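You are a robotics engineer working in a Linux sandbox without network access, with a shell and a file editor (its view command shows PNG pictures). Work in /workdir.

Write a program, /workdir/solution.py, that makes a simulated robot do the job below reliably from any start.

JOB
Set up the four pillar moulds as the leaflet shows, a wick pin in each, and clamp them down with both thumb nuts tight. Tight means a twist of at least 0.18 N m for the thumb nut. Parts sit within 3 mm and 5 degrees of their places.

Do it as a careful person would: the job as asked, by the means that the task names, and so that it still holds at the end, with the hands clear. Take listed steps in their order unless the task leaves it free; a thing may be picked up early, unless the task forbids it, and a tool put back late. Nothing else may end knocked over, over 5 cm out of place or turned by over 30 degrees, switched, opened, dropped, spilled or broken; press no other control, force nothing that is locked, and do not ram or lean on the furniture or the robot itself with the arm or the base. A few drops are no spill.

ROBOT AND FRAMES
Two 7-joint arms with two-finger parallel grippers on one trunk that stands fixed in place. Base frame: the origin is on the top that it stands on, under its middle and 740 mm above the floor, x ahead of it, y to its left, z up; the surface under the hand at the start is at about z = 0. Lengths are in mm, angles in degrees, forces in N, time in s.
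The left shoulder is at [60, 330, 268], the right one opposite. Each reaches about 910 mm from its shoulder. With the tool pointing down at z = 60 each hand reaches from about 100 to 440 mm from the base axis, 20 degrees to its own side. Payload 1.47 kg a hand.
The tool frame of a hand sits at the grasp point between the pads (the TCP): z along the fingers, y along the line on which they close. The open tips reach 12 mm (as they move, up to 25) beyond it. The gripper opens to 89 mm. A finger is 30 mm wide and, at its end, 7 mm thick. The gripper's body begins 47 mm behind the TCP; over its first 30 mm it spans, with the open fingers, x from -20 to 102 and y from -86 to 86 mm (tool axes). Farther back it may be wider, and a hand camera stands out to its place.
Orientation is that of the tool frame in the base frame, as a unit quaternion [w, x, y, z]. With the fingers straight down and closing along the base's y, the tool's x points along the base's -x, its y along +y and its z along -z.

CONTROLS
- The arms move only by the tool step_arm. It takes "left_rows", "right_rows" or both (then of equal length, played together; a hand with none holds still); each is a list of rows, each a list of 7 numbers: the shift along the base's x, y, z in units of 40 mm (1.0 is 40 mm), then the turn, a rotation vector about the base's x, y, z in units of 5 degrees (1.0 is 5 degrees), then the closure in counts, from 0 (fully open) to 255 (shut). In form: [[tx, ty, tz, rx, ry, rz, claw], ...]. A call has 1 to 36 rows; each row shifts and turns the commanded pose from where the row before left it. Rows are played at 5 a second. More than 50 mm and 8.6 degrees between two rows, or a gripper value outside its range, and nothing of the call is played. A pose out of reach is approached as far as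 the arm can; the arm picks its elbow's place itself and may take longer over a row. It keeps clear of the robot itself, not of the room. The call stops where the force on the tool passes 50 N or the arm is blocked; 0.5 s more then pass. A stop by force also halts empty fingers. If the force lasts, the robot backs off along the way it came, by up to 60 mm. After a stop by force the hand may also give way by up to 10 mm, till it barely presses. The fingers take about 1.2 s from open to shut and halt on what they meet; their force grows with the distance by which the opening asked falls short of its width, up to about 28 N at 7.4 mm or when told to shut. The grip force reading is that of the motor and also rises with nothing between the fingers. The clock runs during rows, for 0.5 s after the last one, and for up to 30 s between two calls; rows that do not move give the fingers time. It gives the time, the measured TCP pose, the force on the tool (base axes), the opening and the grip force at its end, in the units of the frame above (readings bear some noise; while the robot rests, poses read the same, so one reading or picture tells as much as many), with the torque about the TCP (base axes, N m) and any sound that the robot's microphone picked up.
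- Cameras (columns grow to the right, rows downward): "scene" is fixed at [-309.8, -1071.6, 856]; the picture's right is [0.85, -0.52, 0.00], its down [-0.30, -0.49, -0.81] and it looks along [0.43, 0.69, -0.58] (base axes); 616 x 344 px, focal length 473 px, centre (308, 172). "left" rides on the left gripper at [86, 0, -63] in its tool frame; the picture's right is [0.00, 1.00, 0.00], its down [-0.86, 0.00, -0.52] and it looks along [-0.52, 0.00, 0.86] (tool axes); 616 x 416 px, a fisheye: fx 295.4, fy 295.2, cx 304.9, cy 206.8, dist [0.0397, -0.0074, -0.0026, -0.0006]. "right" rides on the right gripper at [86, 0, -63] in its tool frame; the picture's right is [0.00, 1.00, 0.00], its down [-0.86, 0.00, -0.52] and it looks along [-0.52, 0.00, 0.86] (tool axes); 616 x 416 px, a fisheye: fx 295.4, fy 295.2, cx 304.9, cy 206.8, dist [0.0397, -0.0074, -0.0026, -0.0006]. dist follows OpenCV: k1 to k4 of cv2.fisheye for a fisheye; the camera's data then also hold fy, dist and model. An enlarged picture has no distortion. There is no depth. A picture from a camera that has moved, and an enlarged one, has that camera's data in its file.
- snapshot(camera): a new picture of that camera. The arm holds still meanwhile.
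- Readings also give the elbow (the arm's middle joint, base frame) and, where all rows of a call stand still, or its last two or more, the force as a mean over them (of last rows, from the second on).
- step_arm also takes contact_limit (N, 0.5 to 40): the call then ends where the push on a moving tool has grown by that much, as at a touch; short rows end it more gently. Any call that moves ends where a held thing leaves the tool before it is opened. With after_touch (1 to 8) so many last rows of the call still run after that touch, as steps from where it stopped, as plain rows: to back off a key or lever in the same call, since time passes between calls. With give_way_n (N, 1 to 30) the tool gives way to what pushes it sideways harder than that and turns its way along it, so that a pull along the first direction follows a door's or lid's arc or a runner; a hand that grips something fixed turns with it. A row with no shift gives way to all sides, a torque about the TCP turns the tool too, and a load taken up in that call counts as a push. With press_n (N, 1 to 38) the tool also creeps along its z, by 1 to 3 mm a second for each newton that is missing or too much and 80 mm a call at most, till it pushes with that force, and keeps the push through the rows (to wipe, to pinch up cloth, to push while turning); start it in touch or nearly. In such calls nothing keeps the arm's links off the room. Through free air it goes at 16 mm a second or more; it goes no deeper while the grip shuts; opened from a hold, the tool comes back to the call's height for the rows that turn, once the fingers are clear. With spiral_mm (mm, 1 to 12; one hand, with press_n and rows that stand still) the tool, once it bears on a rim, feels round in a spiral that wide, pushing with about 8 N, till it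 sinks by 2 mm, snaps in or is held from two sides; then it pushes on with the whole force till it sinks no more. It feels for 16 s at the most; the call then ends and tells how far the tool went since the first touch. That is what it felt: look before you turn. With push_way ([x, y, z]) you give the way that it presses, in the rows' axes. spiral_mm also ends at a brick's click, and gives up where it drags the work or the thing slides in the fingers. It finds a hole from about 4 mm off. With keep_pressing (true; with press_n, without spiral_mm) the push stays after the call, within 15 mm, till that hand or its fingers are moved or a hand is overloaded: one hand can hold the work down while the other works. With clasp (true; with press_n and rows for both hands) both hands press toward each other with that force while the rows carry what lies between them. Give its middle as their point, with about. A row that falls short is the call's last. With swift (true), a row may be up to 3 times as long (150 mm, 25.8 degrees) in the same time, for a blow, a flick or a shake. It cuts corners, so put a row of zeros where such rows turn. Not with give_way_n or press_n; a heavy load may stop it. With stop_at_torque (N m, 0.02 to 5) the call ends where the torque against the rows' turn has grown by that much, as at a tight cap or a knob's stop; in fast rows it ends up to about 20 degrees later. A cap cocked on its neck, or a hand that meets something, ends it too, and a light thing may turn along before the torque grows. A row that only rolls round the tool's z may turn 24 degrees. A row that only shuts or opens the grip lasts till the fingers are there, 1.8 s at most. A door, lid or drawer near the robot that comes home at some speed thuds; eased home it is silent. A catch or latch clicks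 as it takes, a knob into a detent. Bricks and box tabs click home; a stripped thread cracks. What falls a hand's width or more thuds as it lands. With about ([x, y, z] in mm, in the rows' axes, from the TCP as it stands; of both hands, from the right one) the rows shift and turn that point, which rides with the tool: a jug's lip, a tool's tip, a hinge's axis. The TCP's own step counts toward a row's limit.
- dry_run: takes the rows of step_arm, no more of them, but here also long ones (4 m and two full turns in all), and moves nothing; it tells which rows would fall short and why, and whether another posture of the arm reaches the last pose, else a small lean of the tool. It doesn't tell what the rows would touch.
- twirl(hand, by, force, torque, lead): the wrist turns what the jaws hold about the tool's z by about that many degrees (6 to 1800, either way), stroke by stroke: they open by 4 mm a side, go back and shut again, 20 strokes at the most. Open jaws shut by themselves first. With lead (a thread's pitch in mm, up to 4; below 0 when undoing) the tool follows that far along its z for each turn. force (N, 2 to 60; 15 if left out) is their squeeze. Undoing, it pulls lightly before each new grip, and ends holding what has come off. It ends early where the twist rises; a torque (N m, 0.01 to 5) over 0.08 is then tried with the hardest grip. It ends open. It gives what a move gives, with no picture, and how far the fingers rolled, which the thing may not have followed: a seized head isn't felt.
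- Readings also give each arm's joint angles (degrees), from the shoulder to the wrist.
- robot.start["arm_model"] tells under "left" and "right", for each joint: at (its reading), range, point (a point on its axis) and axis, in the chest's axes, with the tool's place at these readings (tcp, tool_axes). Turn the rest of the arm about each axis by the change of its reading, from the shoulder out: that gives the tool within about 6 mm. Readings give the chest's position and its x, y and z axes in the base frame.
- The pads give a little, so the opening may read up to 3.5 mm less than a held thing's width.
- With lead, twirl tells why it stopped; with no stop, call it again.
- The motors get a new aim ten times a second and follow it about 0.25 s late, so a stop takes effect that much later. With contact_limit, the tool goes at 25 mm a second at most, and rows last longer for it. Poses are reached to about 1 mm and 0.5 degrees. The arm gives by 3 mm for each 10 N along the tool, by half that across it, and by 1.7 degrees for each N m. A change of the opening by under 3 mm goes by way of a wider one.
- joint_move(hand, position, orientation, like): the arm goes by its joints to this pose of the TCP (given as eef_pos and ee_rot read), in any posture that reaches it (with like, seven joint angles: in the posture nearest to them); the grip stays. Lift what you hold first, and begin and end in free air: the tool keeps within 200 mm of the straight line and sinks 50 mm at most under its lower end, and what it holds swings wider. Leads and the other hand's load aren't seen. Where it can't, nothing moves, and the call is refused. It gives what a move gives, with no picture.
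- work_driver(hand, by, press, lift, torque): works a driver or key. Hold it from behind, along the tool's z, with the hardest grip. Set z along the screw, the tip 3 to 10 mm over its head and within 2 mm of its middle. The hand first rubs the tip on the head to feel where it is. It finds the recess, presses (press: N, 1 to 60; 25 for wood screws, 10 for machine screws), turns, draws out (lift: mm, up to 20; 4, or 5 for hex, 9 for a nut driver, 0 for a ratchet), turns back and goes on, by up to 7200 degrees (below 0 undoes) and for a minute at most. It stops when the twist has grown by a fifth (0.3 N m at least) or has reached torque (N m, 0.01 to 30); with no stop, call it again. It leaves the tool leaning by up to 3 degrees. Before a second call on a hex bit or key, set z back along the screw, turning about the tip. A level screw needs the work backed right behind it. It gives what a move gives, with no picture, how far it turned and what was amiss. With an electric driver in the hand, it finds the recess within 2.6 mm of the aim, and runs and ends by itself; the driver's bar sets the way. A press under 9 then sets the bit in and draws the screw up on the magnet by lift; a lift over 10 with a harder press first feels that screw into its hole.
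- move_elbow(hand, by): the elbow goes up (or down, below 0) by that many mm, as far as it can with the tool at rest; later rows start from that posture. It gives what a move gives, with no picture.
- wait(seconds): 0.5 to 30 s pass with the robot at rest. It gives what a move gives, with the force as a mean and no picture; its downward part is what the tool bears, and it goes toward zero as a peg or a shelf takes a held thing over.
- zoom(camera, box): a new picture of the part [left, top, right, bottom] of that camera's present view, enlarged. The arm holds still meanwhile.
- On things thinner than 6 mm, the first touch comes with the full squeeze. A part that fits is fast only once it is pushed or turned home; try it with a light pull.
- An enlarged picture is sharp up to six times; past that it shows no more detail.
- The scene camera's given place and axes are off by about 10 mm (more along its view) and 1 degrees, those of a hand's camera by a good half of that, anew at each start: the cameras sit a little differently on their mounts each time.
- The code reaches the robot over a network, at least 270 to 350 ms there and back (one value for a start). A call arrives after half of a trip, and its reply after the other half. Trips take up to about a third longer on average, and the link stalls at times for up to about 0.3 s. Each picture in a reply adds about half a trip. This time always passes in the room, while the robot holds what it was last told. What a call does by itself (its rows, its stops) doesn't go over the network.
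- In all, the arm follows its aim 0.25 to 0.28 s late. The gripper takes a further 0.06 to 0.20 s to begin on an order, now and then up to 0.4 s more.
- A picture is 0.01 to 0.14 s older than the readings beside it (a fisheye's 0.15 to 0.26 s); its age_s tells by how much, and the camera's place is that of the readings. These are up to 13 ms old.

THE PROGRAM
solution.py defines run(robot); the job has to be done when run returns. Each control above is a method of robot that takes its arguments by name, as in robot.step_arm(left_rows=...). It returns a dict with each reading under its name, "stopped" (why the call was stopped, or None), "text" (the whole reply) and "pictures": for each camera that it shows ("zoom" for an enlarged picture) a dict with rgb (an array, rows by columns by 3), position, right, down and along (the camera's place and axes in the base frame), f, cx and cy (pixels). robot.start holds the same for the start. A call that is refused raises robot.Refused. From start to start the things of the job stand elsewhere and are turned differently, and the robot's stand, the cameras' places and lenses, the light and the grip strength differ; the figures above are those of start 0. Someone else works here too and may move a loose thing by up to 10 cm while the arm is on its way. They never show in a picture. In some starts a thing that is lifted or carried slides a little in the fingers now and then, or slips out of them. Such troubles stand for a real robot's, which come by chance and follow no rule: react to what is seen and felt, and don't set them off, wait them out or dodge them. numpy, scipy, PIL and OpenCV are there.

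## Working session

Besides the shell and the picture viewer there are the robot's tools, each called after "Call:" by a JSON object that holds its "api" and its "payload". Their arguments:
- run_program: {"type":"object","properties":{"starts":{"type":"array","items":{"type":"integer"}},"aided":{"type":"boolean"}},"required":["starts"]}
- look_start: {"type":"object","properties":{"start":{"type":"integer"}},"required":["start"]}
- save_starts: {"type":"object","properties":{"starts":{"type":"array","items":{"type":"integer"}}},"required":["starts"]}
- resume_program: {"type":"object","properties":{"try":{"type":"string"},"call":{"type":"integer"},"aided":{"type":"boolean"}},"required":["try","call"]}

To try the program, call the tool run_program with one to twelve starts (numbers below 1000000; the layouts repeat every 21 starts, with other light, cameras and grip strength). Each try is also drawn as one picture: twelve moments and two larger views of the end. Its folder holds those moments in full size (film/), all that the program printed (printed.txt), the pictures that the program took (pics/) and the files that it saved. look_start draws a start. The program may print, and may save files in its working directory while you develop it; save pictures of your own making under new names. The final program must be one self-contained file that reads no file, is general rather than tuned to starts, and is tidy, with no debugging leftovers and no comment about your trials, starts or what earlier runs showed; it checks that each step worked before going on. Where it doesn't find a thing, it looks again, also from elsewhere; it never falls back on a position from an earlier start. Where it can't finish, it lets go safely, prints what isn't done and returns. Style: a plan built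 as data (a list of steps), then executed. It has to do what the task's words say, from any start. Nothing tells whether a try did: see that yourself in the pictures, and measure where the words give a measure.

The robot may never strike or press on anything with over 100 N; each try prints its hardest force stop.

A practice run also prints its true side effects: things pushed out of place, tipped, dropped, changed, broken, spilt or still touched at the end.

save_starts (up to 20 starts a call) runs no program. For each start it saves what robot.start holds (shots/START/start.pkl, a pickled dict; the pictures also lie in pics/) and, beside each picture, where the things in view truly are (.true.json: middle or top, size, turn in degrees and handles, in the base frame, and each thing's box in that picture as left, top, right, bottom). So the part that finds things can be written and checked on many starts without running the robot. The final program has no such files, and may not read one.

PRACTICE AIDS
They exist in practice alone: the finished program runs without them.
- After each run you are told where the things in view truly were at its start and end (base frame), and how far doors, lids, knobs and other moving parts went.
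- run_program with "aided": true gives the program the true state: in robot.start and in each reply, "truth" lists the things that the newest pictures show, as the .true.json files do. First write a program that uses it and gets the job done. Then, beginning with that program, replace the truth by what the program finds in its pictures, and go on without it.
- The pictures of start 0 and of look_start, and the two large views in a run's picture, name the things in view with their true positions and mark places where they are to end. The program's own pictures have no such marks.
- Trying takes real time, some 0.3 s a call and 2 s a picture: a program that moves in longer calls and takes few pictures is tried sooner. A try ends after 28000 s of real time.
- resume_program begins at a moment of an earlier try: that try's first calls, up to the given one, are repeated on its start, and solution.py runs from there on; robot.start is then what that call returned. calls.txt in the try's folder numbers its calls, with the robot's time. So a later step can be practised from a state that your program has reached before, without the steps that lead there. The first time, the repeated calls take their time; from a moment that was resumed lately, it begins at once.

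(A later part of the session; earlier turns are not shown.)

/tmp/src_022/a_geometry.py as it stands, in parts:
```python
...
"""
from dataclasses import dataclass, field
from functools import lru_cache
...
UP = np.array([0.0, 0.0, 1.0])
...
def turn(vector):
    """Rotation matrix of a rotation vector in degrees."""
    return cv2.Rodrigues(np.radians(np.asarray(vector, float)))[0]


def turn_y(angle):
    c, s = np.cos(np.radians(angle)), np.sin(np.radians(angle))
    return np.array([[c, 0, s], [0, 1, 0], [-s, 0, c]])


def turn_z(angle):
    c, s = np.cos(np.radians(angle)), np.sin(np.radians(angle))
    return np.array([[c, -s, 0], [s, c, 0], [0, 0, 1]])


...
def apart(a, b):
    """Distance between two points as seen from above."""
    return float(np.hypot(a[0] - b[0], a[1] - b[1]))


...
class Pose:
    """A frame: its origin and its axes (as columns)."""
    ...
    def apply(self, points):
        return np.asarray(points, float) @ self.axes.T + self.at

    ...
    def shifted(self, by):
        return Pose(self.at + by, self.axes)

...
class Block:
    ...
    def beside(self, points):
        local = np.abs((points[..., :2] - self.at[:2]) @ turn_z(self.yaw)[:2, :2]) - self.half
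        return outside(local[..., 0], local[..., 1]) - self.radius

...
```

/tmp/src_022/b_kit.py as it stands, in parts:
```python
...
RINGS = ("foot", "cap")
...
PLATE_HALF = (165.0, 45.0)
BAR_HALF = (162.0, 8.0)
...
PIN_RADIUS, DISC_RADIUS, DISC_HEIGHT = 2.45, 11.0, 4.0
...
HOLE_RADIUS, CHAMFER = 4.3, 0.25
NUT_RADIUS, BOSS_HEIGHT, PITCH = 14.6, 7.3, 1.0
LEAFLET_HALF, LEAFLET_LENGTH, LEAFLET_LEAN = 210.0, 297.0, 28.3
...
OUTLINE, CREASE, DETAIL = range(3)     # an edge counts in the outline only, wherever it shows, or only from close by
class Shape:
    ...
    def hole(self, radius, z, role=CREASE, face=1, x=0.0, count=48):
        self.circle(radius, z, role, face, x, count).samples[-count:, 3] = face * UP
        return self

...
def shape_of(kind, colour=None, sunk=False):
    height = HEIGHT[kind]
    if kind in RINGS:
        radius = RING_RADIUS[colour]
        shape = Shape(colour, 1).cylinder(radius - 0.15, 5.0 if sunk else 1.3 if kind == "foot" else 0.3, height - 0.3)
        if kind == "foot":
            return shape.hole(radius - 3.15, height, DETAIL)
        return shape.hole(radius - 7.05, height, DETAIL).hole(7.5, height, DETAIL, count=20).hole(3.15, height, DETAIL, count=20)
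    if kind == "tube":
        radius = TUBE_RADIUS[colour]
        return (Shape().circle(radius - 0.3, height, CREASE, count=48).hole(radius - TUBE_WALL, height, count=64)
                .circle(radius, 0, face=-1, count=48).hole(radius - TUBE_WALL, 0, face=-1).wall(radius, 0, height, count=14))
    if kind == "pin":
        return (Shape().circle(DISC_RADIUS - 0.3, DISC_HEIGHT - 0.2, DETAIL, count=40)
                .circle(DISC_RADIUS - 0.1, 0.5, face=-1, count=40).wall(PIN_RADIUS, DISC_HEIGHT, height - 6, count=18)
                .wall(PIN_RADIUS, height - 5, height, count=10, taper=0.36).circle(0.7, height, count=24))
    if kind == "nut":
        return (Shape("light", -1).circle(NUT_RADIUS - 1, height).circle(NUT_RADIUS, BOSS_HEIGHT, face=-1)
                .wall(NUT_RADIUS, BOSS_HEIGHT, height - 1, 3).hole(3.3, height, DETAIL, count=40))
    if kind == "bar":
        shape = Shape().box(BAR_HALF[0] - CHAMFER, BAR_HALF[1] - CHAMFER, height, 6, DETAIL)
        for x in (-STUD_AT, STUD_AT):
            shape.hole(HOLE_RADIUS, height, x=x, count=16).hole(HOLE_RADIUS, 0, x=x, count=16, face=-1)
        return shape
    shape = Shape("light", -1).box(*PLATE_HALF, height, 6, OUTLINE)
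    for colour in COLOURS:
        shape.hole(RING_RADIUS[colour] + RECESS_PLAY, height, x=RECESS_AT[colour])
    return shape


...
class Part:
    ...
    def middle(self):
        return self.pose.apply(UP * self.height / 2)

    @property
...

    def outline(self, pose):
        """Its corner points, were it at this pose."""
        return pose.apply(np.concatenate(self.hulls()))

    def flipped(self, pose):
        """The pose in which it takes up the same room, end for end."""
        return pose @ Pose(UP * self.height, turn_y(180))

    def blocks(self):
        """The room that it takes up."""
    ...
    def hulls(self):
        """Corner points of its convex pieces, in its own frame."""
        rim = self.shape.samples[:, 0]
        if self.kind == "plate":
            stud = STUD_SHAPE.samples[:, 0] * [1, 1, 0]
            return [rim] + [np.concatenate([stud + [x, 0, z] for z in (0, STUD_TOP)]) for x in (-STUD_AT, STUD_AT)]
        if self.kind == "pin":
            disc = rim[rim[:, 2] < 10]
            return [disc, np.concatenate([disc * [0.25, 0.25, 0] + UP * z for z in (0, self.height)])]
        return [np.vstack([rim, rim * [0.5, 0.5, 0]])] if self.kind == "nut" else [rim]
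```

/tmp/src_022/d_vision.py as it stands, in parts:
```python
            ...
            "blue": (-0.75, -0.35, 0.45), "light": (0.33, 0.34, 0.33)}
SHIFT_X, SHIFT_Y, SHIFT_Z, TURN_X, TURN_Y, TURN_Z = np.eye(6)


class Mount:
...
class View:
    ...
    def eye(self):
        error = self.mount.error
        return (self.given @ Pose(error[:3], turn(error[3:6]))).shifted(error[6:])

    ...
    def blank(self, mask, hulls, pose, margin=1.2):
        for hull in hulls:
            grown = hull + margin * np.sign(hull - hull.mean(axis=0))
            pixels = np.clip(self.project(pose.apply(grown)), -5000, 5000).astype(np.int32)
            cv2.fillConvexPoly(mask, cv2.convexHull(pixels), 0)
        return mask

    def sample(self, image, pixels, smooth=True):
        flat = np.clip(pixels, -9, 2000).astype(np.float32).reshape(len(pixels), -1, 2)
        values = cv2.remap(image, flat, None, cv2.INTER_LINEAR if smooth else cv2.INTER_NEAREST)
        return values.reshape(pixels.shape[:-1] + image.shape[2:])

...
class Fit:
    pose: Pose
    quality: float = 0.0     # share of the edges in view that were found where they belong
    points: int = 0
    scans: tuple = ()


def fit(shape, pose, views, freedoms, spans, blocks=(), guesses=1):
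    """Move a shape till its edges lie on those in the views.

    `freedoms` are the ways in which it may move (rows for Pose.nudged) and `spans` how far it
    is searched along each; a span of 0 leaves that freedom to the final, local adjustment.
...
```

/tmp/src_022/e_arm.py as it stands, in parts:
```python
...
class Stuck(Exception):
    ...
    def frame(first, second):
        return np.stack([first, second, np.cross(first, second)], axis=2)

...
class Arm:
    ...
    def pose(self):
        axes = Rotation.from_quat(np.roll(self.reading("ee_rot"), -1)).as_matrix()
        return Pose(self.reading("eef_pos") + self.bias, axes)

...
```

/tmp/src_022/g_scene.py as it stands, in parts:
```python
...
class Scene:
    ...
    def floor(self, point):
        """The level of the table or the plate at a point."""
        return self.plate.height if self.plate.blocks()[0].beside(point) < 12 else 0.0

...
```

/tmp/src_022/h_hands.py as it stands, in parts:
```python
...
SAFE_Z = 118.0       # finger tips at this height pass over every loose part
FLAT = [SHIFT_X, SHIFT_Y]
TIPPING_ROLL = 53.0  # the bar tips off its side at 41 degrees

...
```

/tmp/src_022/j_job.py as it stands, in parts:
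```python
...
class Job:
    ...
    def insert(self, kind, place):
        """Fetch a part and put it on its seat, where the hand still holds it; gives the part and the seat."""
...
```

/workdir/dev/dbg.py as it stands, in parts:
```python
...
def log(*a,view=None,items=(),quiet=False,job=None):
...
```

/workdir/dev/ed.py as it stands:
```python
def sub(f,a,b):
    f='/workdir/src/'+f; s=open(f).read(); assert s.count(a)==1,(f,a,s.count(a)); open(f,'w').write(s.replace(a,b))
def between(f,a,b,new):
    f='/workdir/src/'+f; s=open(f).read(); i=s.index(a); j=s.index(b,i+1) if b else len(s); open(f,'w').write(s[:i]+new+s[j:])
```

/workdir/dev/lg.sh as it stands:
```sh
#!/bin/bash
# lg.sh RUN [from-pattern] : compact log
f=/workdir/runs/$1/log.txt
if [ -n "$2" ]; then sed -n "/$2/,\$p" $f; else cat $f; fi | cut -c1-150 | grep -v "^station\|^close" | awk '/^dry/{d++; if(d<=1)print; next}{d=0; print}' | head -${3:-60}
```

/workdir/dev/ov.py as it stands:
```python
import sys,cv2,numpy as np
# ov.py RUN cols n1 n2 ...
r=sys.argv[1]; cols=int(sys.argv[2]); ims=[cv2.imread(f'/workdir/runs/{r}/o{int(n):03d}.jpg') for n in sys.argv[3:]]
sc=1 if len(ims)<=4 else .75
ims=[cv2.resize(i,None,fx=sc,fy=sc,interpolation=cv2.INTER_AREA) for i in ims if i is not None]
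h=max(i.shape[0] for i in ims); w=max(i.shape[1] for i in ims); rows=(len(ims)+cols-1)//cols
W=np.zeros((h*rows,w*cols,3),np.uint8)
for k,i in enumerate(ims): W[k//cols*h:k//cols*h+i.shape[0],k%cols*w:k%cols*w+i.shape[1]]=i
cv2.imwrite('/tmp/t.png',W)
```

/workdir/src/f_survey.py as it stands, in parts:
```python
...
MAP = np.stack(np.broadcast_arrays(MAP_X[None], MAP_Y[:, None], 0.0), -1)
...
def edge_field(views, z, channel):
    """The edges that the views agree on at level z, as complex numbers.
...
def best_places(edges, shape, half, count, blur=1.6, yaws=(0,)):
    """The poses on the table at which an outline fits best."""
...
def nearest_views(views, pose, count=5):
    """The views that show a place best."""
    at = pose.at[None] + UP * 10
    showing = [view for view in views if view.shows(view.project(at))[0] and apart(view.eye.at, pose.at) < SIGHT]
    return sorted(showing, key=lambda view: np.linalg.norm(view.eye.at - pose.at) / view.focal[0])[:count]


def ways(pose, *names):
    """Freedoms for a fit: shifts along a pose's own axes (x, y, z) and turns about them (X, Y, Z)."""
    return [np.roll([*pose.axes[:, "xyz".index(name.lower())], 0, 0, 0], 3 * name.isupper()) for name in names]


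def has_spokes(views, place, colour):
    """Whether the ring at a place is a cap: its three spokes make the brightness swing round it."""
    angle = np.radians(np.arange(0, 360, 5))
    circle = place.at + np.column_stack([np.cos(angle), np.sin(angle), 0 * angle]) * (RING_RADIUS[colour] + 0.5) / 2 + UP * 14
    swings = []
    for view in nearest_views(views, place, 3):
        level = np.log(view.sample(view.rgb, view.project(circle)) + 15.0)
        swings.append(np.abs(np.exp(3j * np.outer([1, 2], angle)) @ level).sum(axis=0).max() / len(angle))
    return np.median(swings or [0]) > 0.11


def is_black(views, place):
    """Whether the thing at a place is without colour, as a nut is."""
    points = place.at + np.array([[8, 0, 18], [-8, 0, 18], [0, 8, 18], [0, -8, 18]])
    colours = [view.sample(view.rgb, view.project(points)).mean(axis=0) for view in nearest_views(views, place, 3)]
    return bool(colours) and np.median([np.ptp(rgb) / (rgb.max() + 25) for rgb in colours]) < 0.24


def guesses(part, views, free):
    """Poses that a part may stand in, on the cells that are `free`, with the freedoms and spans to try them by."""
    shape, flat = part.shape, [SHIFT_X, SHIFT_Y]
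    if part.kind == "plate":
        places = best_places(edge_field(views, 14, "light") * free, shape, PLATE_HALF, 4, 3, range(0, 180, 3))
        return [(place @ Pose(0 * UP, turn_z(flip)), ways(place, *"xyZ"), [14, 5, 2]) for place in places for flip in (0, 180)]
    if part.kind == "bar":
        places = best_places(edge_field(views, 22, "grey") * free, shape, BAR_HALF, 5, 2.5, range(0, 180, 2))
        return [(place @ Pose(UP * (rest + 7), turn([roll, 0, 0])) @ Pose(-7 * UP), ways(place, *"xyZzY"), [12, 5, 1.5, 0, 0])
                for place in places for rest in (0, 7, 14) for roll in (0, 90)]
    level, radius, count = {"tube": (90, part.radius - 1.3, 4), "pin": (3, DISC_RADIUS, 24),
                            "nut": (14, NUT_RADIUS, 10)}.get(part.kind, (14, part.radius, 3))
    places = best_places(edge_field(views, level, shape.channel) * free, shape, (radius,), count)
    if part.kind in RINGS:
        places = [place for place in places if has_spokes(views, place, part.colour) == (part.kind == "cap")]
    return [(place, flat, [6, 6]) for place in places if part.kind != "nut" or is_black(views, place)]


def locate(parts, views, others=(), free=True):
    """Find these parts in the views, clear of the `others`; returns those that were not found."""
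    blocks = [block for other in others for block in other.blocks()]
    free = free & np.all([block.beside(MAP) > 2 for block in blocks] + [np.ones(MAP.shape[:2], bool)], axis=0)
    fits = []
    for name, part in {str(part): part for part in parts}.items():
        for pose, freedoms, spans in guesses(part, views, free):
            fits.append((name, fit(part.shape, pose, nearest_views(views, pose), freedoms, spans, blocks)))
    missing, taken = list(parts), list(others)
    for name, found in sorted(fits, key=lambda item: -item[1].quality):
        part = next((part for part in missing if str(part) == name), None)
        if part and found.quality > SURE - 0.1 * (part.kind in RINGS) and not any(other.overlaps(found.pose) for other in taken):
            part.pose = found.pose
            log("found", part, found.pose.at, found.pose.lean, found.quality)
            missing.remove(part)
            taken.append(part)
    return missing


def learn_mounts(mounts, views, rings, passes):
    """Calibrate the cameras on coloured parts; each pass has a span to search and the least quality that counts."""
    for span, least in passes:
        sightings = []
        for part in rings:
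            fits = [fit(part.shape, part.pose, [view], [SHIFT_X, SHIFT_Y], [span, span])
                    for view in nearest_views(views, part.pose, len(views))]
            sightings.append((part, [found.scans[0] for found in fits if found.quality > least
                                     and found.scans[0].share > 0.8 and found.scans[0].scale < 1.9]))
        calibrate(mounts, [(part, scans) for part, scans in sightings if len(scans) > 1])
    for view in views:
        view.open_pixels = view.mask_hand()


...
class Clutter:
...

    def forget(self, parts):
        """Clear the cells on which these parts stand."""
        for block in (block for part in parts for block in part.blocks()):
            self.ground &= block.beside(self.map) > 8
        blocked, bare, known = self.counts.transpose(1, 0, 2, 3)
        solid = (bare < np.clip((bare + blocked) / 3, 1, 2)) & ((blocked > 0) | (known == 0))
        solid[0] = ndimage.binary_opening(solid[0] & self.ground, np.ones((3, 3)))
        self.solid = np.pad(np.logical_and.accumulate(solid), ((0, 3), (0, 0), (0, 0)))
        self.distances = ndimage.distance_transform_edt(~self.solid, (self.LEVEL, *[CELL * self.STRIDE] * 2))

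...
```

View /tmp/t.png

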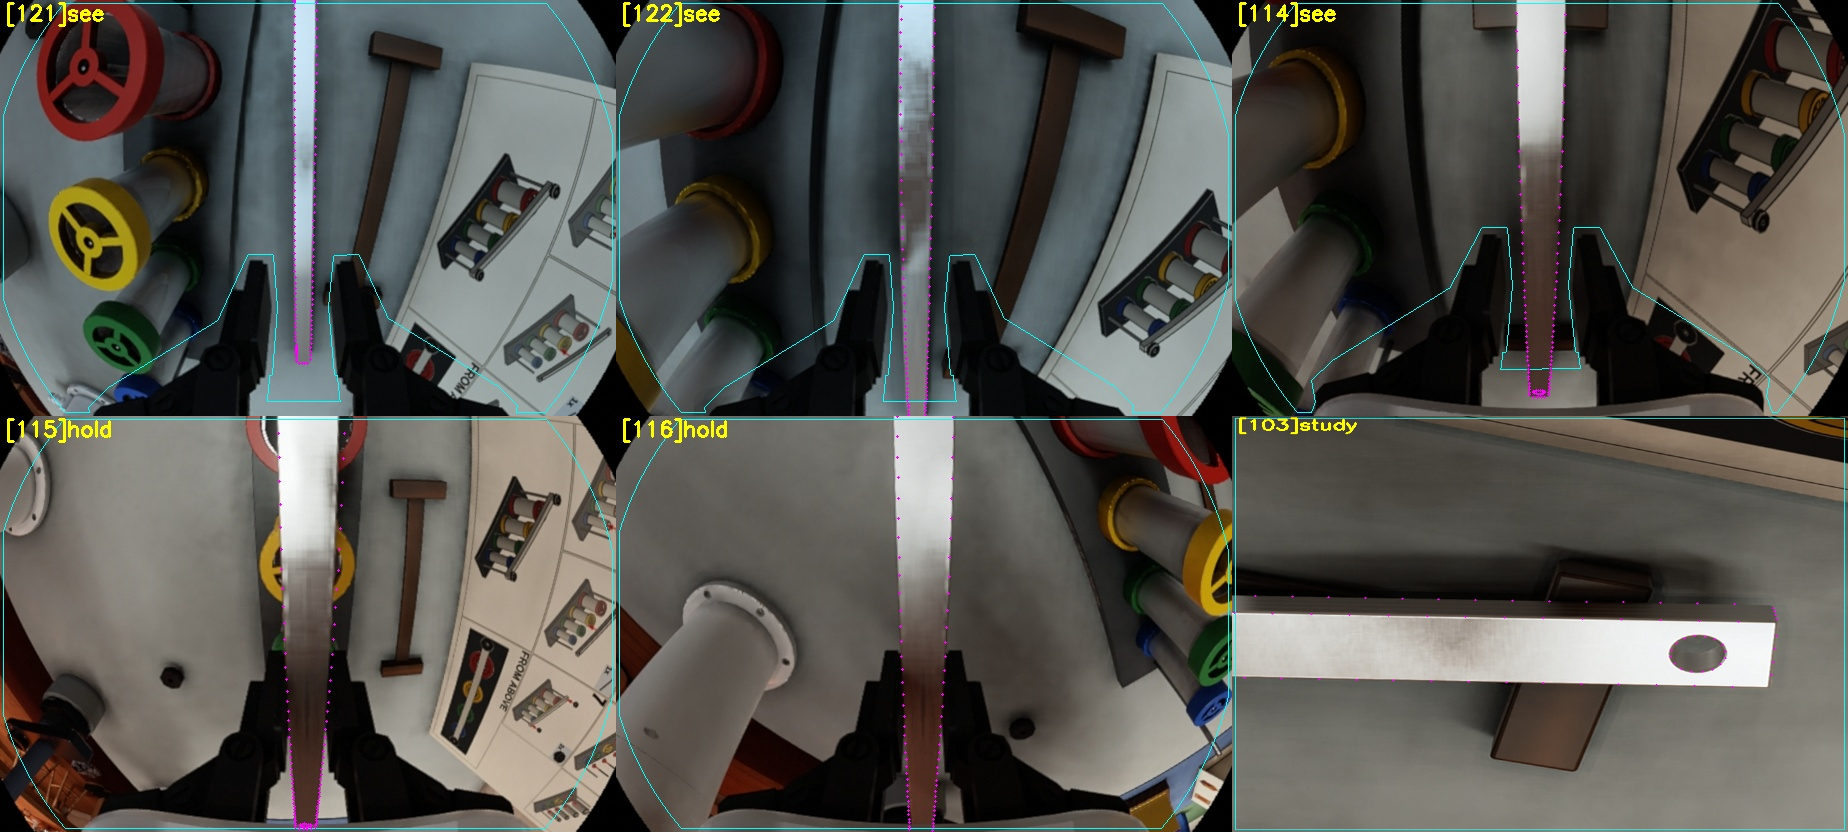

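```bash
cd /workdir; grep -B6 -A3 "^TROUBLE.*(None)" runs/022_start48/log.txt | cut -c1-330 | head -24; for s in 37 38 39 40 41 43 44 46 47 48 50 54; do echo "--$s" $(grep -c "^park" runs/022_start$s/log.txt); awk '/^==/{p=$2" "$3} /^hold/{l=$0; gsub(/[][]/," "); if ($4>2.5||$4<-2.5||$2>3||$2<-3||$6>3||$6<-3||$9<0.7) print p, l}' runs/022_start$s/log.txt; done
```

```text
ready [-0.65 -0.11 -0.08] [-0.12 -0.09  0.08] 
touch [-0.05 -0.01  3.22] [-0.7 -0.4  0.1] 
press -0.09 [-1.8 -0.3  7.1] 
check [ 0.37 -0.19 -1.15] 0.5 0.98 [048]
STEP set in the pin of the yellow mould call 197 t=394
short [ 465.98 -103.84  177.38] [ 455.17 -134.98  143.1 ] [ 175.3  -65.4  -91.4   85.9  -65.4   90.1 -101.7] .6] right_elbow: [32.8, -311.6, 564.6] left joints allow a turn about the tool's z of: [70.0, -270.0] chest position: [0.2, -0.1, 268.1] chest axes: [[1.0, 0.0, 0.0], [0.0, 1.0, 0.0], [0.0, 0.0, 1.0]] 
TROUBLE the left arm did not get through (None) 
STEP set in the pin of the yellow mould call 206 t=422
== pin right 3.17 -30.0 0.0 436.7 [   2.    4.   17.  128.   -2.   48. -130.] 
see pin [-0.47 -0.33  0.  ] 0.79 [049]
--
grip 56.5 27.3 [-0.09 -0.27  0.03] [ 0.8  0.5 -0.4] 
dry 11 left hand would fall short: row 11 (row 11: the arm would meet the robot's body; short by 19.0 mm and 0.0 degrees; another posture of the arm reaches the last pose) 
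dry 13 left hand would fall short: row 13 (row 13: the arm would meet the robot's body; short by 19.0 mm and 0.0 degrees; another posture of the arm reaches the last pose) 
dry 13 left hand would fall short: row 13 (row 13: the arm would meet the robot's body; short by 18.0 mm and 0.0 degrees; another posture of the arm reaches the last pose) 
hold [-0.15 -0.28 -0.3 ] [ 0.   -0.27 -0.  ] 0.86 0.86 [085]
short [240.14 270.3   94.05] [239.75 269.81  54.01] [-146.1   57.7  156.6  180.4  -23.3   57.   -46.1] 4.5] right_elbow: [28.6, -314.0, 565.0] left joints allow a turn about the tool's z of: [0.0, -230.0] chest position: [0.2, -0.1, 268.1] chest axes: [[1.0, 0.0, 0.0], [0.0, 1.0, 0.0], [0.0, 0.0, 1.0]] 
TROUBLE the left arm did not get through (None) 
dry 12 left hand would fall short: row 12 (row 12: the arm would meet the robot's body; short by 61.0 mm and 0.0 degrees; another posture of the arm reaches the last pose) 
dry 12 left hand would fall short: row 12 (row 12: the arm would meet the robot's body; short by 60.0 mm and 0.0 degrees; another posture of the arm reaches the last pose) 
dry 12 left hand would fall short: row 12 (row 12: the arm would meet the robot's body; short by 59.0 mm and 0.0 degrees; another posture of the arm reaches the last pose) 
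--
see bar [-0.37  0.   -0.  ] 0.98 [114]
grip 16.0 28.2 [ 0.09 -0.66 -0.59] [ 0.4  0.1 -0.1] 
--37 1
--38 0
pin left hold [0.   0.21 1.11] [-0. -0. -0.] 0.67 0.69 [060]
pin right hold [ 0.03 -0.27  9.41] [-0. -0.  0.] 0.34 0.53 [064]
pin right hold [-0.09 -0.15 34.16] [ 0. -0.  0.] 0.53 0.65 [066]
pin right hold [ 0.   -0.01  0.19] [ 0. -0.  0.] 0.54 0.56 [068]
pin right hold [-0.    0.02 -0.58] [ 0. -0.  0.] 0.54 0.55 [070]
pin right hold [-17.46  -0.26   0.44] [-0.   -9.06  0.  ] 0.41 0.6 [072]
--39 4
pin left hold [-0.01 -0.37  2.6 ] [-0.  0. -0.] 0.53 0.73 [072]
nut left hold [-0.26 -0.52 -4.66] [ 0.   -0.89  0.  ] 0.14 0.9 [133]
--40 5
pin left hold [ 0.   -0.21 -1.28] [ 0.  0. -0.] 0.69 0.69 [046]
pin left hold [-0.01 -0.15  0.6 ] [-0.  0. -0.] 0.6 0.6 [050]
--41 7
green foot hold [ 1.68 -0.12 -0.08] [-0.    7.92 -0.  ] 0.46 0.77 [053]
--43 6
--44 2
pin left hold [ 0.   -0.3   0.26] [-0. -0. -0.] 0.58 0.58 [058]
bar left hold [ 0.18 -0.81  6.22] [-0.   0.6 -0. ] 0.62 0.96 [159]
bar left hold [-0.55 -0.84 -3.68] [-0.   -1.86  0.  ] 0.47 0.77 [189]
--46 9
--47 3
pin left hold [-0.01 -0.34 -2.72] [-0.  0. -0.] 0.49 0.78 [046]
--48 3
pin right hold [ 0.   -0.26 -0.11] [-0.  0.  0.] 0.62 0.62 [054]
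bar right hold [ 0.54 -0.46 -3.41] [-0.    2.02 -0.  ] 0.68 0.68 [115]
bar right hold [-1.29 -0.35  3.49] [ 0.   -6.82 -0.  ] 0.61 0.75 [116]
--50 1
pin left hold [ 0.   -0.17  0.08] [-0.  0. -0.] 0.67 0.67 [046]
pin left hold [-0.   -0.45 -2.6 ] [ 0. -0. -0.] 0.58 0.7 [050]
pin left hold [ 0.   -0.07 -0.05] [-0. -0.  0.] 0.67 0.67 [058]
blue cap hold [ 0.06 -0.43 -0.4 ] [-0.   -0.05  0.  ] 0.59 0.6 [118]
--54 4
```

```bash
cd /workdir; dev/lg.sh 022_start38 "STEP set in the pin of the blue" 42; python3 dev/ov.py 022_start38 3 64 66 68 70 72 65
```

```text
STEP set in the pin of the blue mould call 261 t=497
== pin right 3.47 60.0 0.0 515.5 [-28.  20.  46. 116. -18.  52. 148.] 
see pin [ 0.14 -0.95  0.  ] 0.75 [063]
grip 5.1 20.6 [-0.06 -1.87 -0.24] [-0.6 -0.8 -0.1] 
hold [ 0.03 -0.27  9.41] [-0. -0.  0.] 0.34 0.53 [064]
seat [-0.03 -0.29  0.  ] 0.91 70 [065]
ready [ 0.17 -0.32 -0.48] [-0.16 -0.01  0.04] 
touch [-0.13 -0.12  5.72] [-0.8  0.6 -0.6] 
press 2.43 [ 0.3 -0.4  7.8] 
hold [-0.09 -0.15 34.16] [ 0. -0.  0.] 0.53 0.65 [066]
seat [-0.32 -0.21  0.  ] 0.86 75 [067]
ready [ 0.25 -0.01  0.47] [ 0.27 -0.39  0.04] 
touch [-0.75  0.39 -6.23] [0.2 0.6 0.3] 
hold [ 0.   -0.01  0.19] [ 0. -0.  0.] 0.54 0.56 [068]
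seat [-0.37  0.18  0.  ] 0.77 87 [069]
ready [-0.8  -0.41 -0.16] [-0.32 -0.02  0.04] 
touch [ 0.7  -0.11 -6.36] [-0.3  0.1 -0.8] 
hold [-0.    0.02 -0.58] [ 0. -0.  0.] 0.54 0.55 [070]
seat [ 0.27 -0.03  0.  ] 0.83 91 [071]
ready [ 0.14 -0.3  -0.09] [-0.15 -0.17  0.04] 
touch [-0.26  0.1  -5.49] [ 0.4  0.1 -0.4] 
TROUBLE the pin would not go in 
dry 9 right hand would fall short: row 6, 7, 8, 9 (row 6: the arm would meet the other arm; short by 14.0 mm and 3.0 degrees; no clear posture reaches
hold [-17.46  -0.26   0.44] [-0.   -9.06  0.  ] 0.41 0.6 [072]
STEP set in the pin of the blue mould call 324 t=594
== pin right 3.65 50.0 0.0 601.6 [-53. -27.  65. 143.  31.  54. 120.] 
see pin [ 0.26 -3.8   0.  ] 0.04 [073]
TROUBLE the pin is not where it was 
found pin [ 136.08 -554.25    0.  ] 0.0 0.76 
again pin ['pin'] [] 
STEP set in the pin of the blue mould call 341 t=624
TROUBLE the fingers cannot get at the pin 
STEP set in the pin of the blue mould call 347 t=647
TROUBLE the fingers cannot get at the pin 
```

View /tmp/t.png

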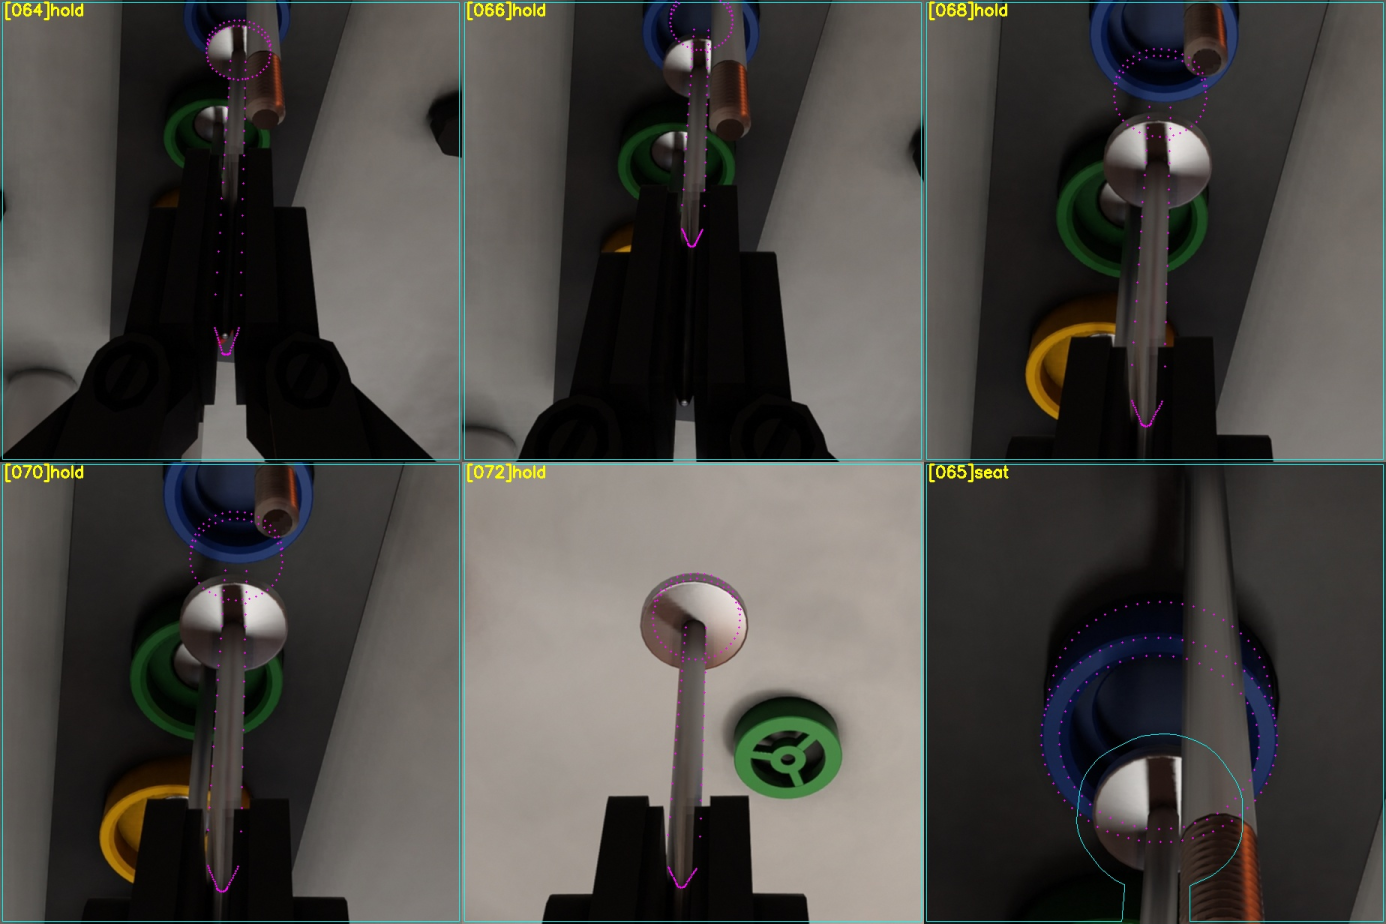

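```bash
cd /workdir
cat dev/x_drop.py; dev/lg.sh 022_start41 "STEP set in the foot of the red" 24;  grep -B8 -A6 "^TROUBLE.*held" runs/022_start43/log.txt | cut -c1-140
```

```text
def run(robot):
    job=Job(robot); hands=job.hands; sc=job.scene
    survey(hands); log("STEP",job=job)
    bar=sc.of_kind("bar")[0]
    try:
        for _ in range(2):
            job.study_bar(bar)
            if bar.upright: break
            job.shift([bar]); log("shifted",bar.pose.at,view=hands.arm.snapshot())
    except Trouble as t:
        log("TROUBLE",t)
        if hands.load: return
    rng=np.random.default_rng(int(abs(robot.start["left_ft_force"][0]*1000+sc.plate.pose.at[1]*77)))
    todo=[]
    for kind in ("foot","cap","pin","tube","nut"):
        P=sc.of_kind(kind); todo+=[(P[i],k) for k,i in enumerate(rng.permutation(len(P))[:2])]
    for part,k in todo:
        try:
            flip=k==1 and part.kind in ("foot","cap","nut")
            opts=grasps(sc,part,None,(40,) if flip else (0,),hands.arm and hands.arm.side)
            g=opts and hands.approach(opts)
            if not g: log("skip",part); continue
            hands.take(g,lambda *a:None); arm=hands.arm
            spots=free_spots(sc,part,np.array([300,250*MIRROR[arm.side],0]))
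            if k==1 and part.kind=="pin": spots=[sc.plate.pose.apply([rng.uniform(-80,80),rng.uniform(-30,30),0])]+spots
            done=False
            for spot in spots[:40:2]:
                for yaw in rng.permutation(np.arange(0,360,30)):
                    tool=tool_pose(0*UP,yaw,-80 if flip else rng.uniform(-6,6))
                    tool=tool.shifted(spot+UP*152-(tool@hands.hold).at)
                    if 20<spin(arm.side,tool)<340 and posture(arm.side,tool) and sc.room(tool.apply(hands.body()),sc.blocks([part]))>12 and hands.try_travel(tool):
                        done=True; break
                if done: break
            if not done: log("no spot",part); hands.put_aside(); continue
            arm.aim_fingers(89); v=rng.normal(size=2)*0.25
            arm.play([[v[0],v[1],0.05,0,0,0,arm.claw]]*5); hands.load=None
            part.pose=Pose(spot); log("dropped",part,flip,spot,hands.link.readings.get("heard"))
            hands.rise(260)
            pts=spot+np.array([[60,60,0],[-60,-60,0],[60,-60,0],[-60,60,0]]); y0=heading(spot-SHOULDER[arm.side])
            for a in (60,180,300):
                view=hands.look_at(pts,[y0+a,y0+a+25,y0+a-25],240)
                if view: log("fallen",part,view=view)
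        except Trouble as t:
            log("TROUBLE",t); hands.load=None; hands.arm.set_fingers(89); hands.rise(260)
    log("STEP",job=job)
    station_views(hands); hands.park()
STEP set in the foot of the red mould call 84 t=181
== red foot left 21.83 -250.0 20.0 210.6 [ 14. -68.  48. 167.  31.  90. -45.] 
see red foot [ 0.34 -0.62  0.  ] 0.89 [025]
see red foot [ 0.4  -0.24  0.  ] 0.71 [026]
grip 57.6 21.0 [-0.11 -1.52  0.66] [ 0.  -0.6  0.2] 
hold [-1.11 -0.58  1.03] [-0.   -0.52  0.  ] 0.92 0.92 [027]
seat [ 0.21 -0.25  0.  ] 1.0 36 [028]
ready [ 0.07  0.43 -0.9 ] [ 0.2  -0.02  0.22] 
touch [ 0.27 -0.67  3.6 ] [-0.3  0.9 -0.6] 
press 1.71 [-2.5  2.6  7.6] 
check [ 1.56 -3.25  2.37] 2.31 0.7 [029]
check [ 0.84 -1.4   2.7 ] 5.81 0.92 [030]
check [ 0.18 -1.84  2.72] 5.34 0.95 [031]
TROUBLE the red foot is not on its seat 
STEP set in the foot of the red mould call 127 t=266
== red foot right 12.97 -130.0 10.0 278.0 [-25.   6.  72. 134.  -9.  34.   3.] 
see red foot [-0.1   0.66  0.  ] 0.74 [032]
see red foot [1.06 1.01 0.  ] 0.81 [033]
grip 56.9 20.3 [-0.24  1.48  1.55] [-2.7  0.6  1.2] 
hold [-1.37 -0.08 -0.09] [-0.    0.39  0.  ] 0.68 0.82 [034]
seat [-0.6   0.33  0.  ] 1.0 22 [035]
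ready [ 0.35 -0.29 -0.84] [-0.09  0.03 -0.01] 
touch [ 0.25 -0.49  0.06] [0.4 0.9 1. ] 
check [ 0.38 -0.71  0.21] 0.53 0.96 [036]
check [-0.62  0.43 -1.51] 0.45 0.97 [048]
STEP set in the pin of the yellow mould call 205 t=423
park ('left', array([-92.9,  35.3, 118. , 141.3, -35.6,  62.2, -37.3])) 
== pin left 0.83 -130.0 0.0 448.2 [ 15.  46.  46.  78. -33.  70. 114.] 
see pin [-0.33  0.47  0.  ] 0.86 [049]
grip 4.9 26.1 [-0.66  0.64  0.69] [-0.6 -0.7  0. ] 
stopped stopped in row 7 (left hand): the held thing left the tool; the commanded pose is now the measured one None 
short [500.15 -98.76 230.51] [398.18 130.84 140.71] [ 11.3  36.9  48.4  77.1 -27.5  77.4 110. ] ition: [-0.1, -0.0, 267.8] chest axes: [[1.0
TROUBLE the left arm did not get through (stopped in row 7 (left hand): the held thing left the tool; the commanded pose is now the measured
station left [050]
park ('left', array([-68. ,  55.8, 127.4, 129.3, -35.8,  72.9, -17.1])) 
station left [051]
station right [052]
station right [053]
found pin [753.36 244.36   0.  ] 0.0 0.58 
```

```bash
cd /workdir; cat > /tmp/e1.py <<'EOF'
import sys; sys.path.insert(0,'dev')
from ed import *
# shapes
sub('b_kit.py','''        return shape.hole(radius - 7.05, height, DETAIL).hole(7.5, height, DETAIL, count=20).hole(3.15, height, DETAIL, count=20)
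''','''        return (shape.hole(radius - 7.05, height, DETAIL).hole(radius - 2.6, 0, DETAIL, face=-1)
                .hole(7.5, height, DETAIL, count=20).hole(3.15, height, DETAIL, count=20))
''')
sub('b_kit.py','''.hole(3.3, height, DETAIL, count=40))''','''.hole(3.3, height, DETAIL, count=40)
                .hole(BOSS_RADIUS, 0, DETAIL, face=-1, count=24).hole(3.3, 0, DETAIL, face=-1, count=24))''')
sub('b_kit.py','NUT_RADIUS, BOSS_HEIGHT, PITCH = 14.6, 7.3, 1.0','NUT_RADIUS, BOSS_RADIUS, BOSS_HEIGHT, PITCH = 14.6, 7.8, 7.3, 1.0')
sub('b_kit.py','''        return [np.vstack([rim, rim * [0.5, 0.5, 0]])] if self.kind == "nut" else [rim]
''','''        return [rim]
''')
sub('d_vision.py','''    scans: tuple = ()
''','''    scans: tuple = ()

    @property
    def share(self):
        """How much of the shape was in sight in the best of the views."""
        return max((scan.share for scan in self.scans), default=0.0)
''')
between('f_survey.py','def guesses(part','def locate(','''def round_places(part, views, free, floor=0.0):
    """Places on a floor where a round part may stand."""
    level, radius, count = {"tube": (90, part.radius - 1.3, 4), "pin": (3, DISC_RADIUS, 24),
                            "nut": (14, NUT_RADIUS, 10)}.get(part.kind, (14, part.radius, 3))
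    places = best_places(edge_field(views, floor + level, part.shape.channel) * free, part.shape, (radius,), count)
    return [place.shifted(UP * floor) for place in places if part.kind != "nut" or is_black(views, place)]


def guesses(part, views, free):
    """Poses that a part may stand in, on the cells that are `free`, with the freedoms and spans to try them by."""
    shape = part.shape
    if part.kind == "plate":
        places = best_places(edge_field(views, 14, "light") * free, shape, PLATE_HALF, 4, 3, range(0, 180, 3))
        return [(place @ Pose(0 * UP, turn_z(flip)), ways(place, *"xyZ"), [14, 5, 2]) for place in places for flip in (0, 180)]
    if part.kind == "bar":
        places = best_places(edge_field(views, 22, "grey") * free, shape, BAR_HALF, 5, 2.5, range(0, 180, 2))
        return [(part.centred(place.shifted(UP * (rest + 7)), turn([roll, 0, 0])), ways(place, *"xyZzY"), [12, 5, 1.5, 0, 0])
                for place in places for rest in (0, 7, 14) for roll in (0, 90)]
    return [(place, FLAT, [6, 6]) for place in round_places(part, views, free)
            if part.kind not in RINGS or has_spokes(views, place, part.colour) == (part.kind == "cap")]


def falls(part, views, free, floor):
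    """Like `guesses`, for a round part that may have fallen onto a floor."""
    found = [(place, FLAT, [6, 6]) for place in round_places(part, views, free, floor)[:8]]
    if part.kind in ("pin", "tube"):
        level, lean, flips = (floor + 6, 96, (0, 180)) if part.kind == "pin" else (floor + part.radius, 90, (0,))
        edges = edge_field(views, level, "grey") * free
        for place in best_places(edges, part.shape, (part.height / 2, part.radius), 4, 2, range(0, 180, 5)):
            found += [(part.centred(place.shifted(UP * level), turn_z(flip) @ turn_y(lean)), ways(place, *"xyZz"), [20, 4, 4, 0])
                      for flip in flips]
    return found


def likely_poses(part, views, others, free):
    """Where a part may have got to, clear of the `others`; the likeliest first."""
    plate = next(other for other in others if other.kind == "plate")
    views = [view.without([other for other in others if other is not plate]) for view in views]
    on_plate = plate.blocks()[0].beside(MAP)
    if part.kind == "bar":
        tries = guesses(part, views, free)
    else:
        tries = falls(part, views, free & (on_plate > 4), 0) + falls(part, views, free & (on_plate < -4), plate.height)
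    fits = [fit(part.shape, pose, nearest_views(views, pose), freedoms, spans) for pose, freedoms, spans in tries]
    poses = []
    for found in sorted(fits, key=lambda found: -found.quality * found.share):
        log("likely", part, part.middle_at(found.pose), found.pose.lean, found.quality, found.share, quiet=len(poses) > 3)
        if found.quality > 0.2 and all(apart(part.middle_at(found.pose), part.middle_at(pose)) > 25 for pose in poses):
            poses.append(found.pose)
    return poses


def lie_of(part, views, blocks):
    """The fit of a part in close views of about its place, whichever way up it lies."""
    level = Pose(part.middle * [1, 1, 0], turn_z(part.pose.yaw))
    if part.kind == "bar":
        return max((fit(part.shape, part.centred(level.shifted(UP * z), turn([roll, pitch, 0])), views,
                        ways(level, *"xyzZYX"), [5, 4, 4, 0, 0, 0], blocks)
                    for roll in (0, 90) for z, pitch in ((7, 0), (21, 0), (15, 3), (15, -3))), key=lambda found: found.quality)

    def attempt(pose, shift, swing):
        turns = [turning(axis, part.middle_at(pose), pose) for axis in pose.axes.T[:2]]
        return fit(part.shape, pose, views, [*FLAT, SHIFT_Z, *turns], [shift] * 3 + [swing] * 2, blocks, guesses=2)

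    def merit(found):       # the underside has fewer edges, and so fits more easily
        return found.quality * min(found.share / 0.6, 1) - 0.12 * (found.pose.lean > 60 and part.kind not in ("pin", "tube"))

    fits = [attempt(part.pose, 7, 0)]
    if merit(fits[0]) < 0.8:
        poses = [part.flipped(part.pose)] if part.kind not in ("pin", "tube") or not part.upright else []
        if part.kind not in ("pin", "tube"):
            edge = level.shifted(UP * (part.outline(part.pose)[:, 2].min() + part.radius))
            poses += [part.centred(edge, turn_z(yaw) @ turn_y(90)) for yaw in range(0, 360, 30)]
        fits += [attempt(pose, 10, 0) for pose in poses]
        fits += [attempt(found.pose, 5, 14) for found in sorted(fits, key=merit)[-3:]]
    return max(fits, key=merit)


''')
sub('f_survey.py','''def has_spokes''','''def turning(axis, point, pose):
    """The freedom of a pose to turn about an axis through a point."""
    return [*np.cross(np.radians(axis), pose.at - point), *axis]


def has_spokes''')
sub('f_survey.py','[SHIFT_X, SHIFT_Y], [span, span]','FLAT, [span, span]')
sub('h_hands.py','FLAT = [SHIFT_X, SHIFT_Y]\n','')
sub('d_vision.py','= np.eye(6)\n','= np.eye(6)\nFLAT = [SHIFT_X, SHIFT_Y]\n')
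sub('d_vision.py','''    def sample(self''','''    def without(self, parts):
        """The same view with these parts blanked from it."""
        view = copy(self)
        view.open_pixels = self.open_pixels.copy()
        for part in parts:
            view.blank(view.open_pixels, part.hulls(), part.pose, 3)
        return view

    def sample(self''')
sub('a_geometry.py','from dataclasses','from copy import copy\nfrom dataclasses')
sub('b_kit.py','''        return self.pose.apply(UP * self.height / 2)
''','''        return self.middle_at(self.pose)
''')
sub('b_kit.py','''    def outline(self, pose):''','''    def middle_at(self, pose):
        return pose.apply(UP * self.height / 2)

    def centred(self, frame, axes):
        """Its pose when its middle is at a frame's origin and it has these axes in that frame."""
        return frame @ Pose(0 * UP, axes) @ Pose(-UP * self.height / 2)

    def outline(self, pose):''')
sub('f_survey.py','''    def forget(self, parts):
        """Clear the cells on which these parts stand."""
        for block in (block for part in parts for block in part.blocks()):
''','''    def forget(self, blocks):
        """Clear the cells on which these blocks stand."""
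        for block in blocks:
''')
EOF
python3 /tmp/e1.py; ls runs/021_start17 | grep -v "^[ov][0-9]"; grep "^dropped\|^skip\|^no spot" runs/021_start17/log.txt
```

```text
calls.txt
film
film.png
log.txt
pics
printed.txt
s0081.pkl
s0325.pkl
solution.py
skip blue foot 
dropped green foot True [240. 390.   0.] thud 
dropped red cap True [ 210. -210.    0.] thud 
dropped pin False [270. 210.   0.] thud 
dropped pin False [393.59 212.62   0.  ] thud 
dropped blue tube False [ 420. -360.    0.] thud 
dropped red tube False [510. 360.   0.] thud 
dropped nut False [180.  60.   0.] thud 
dropped nut True [ 510. -300.    0.] thud 
```

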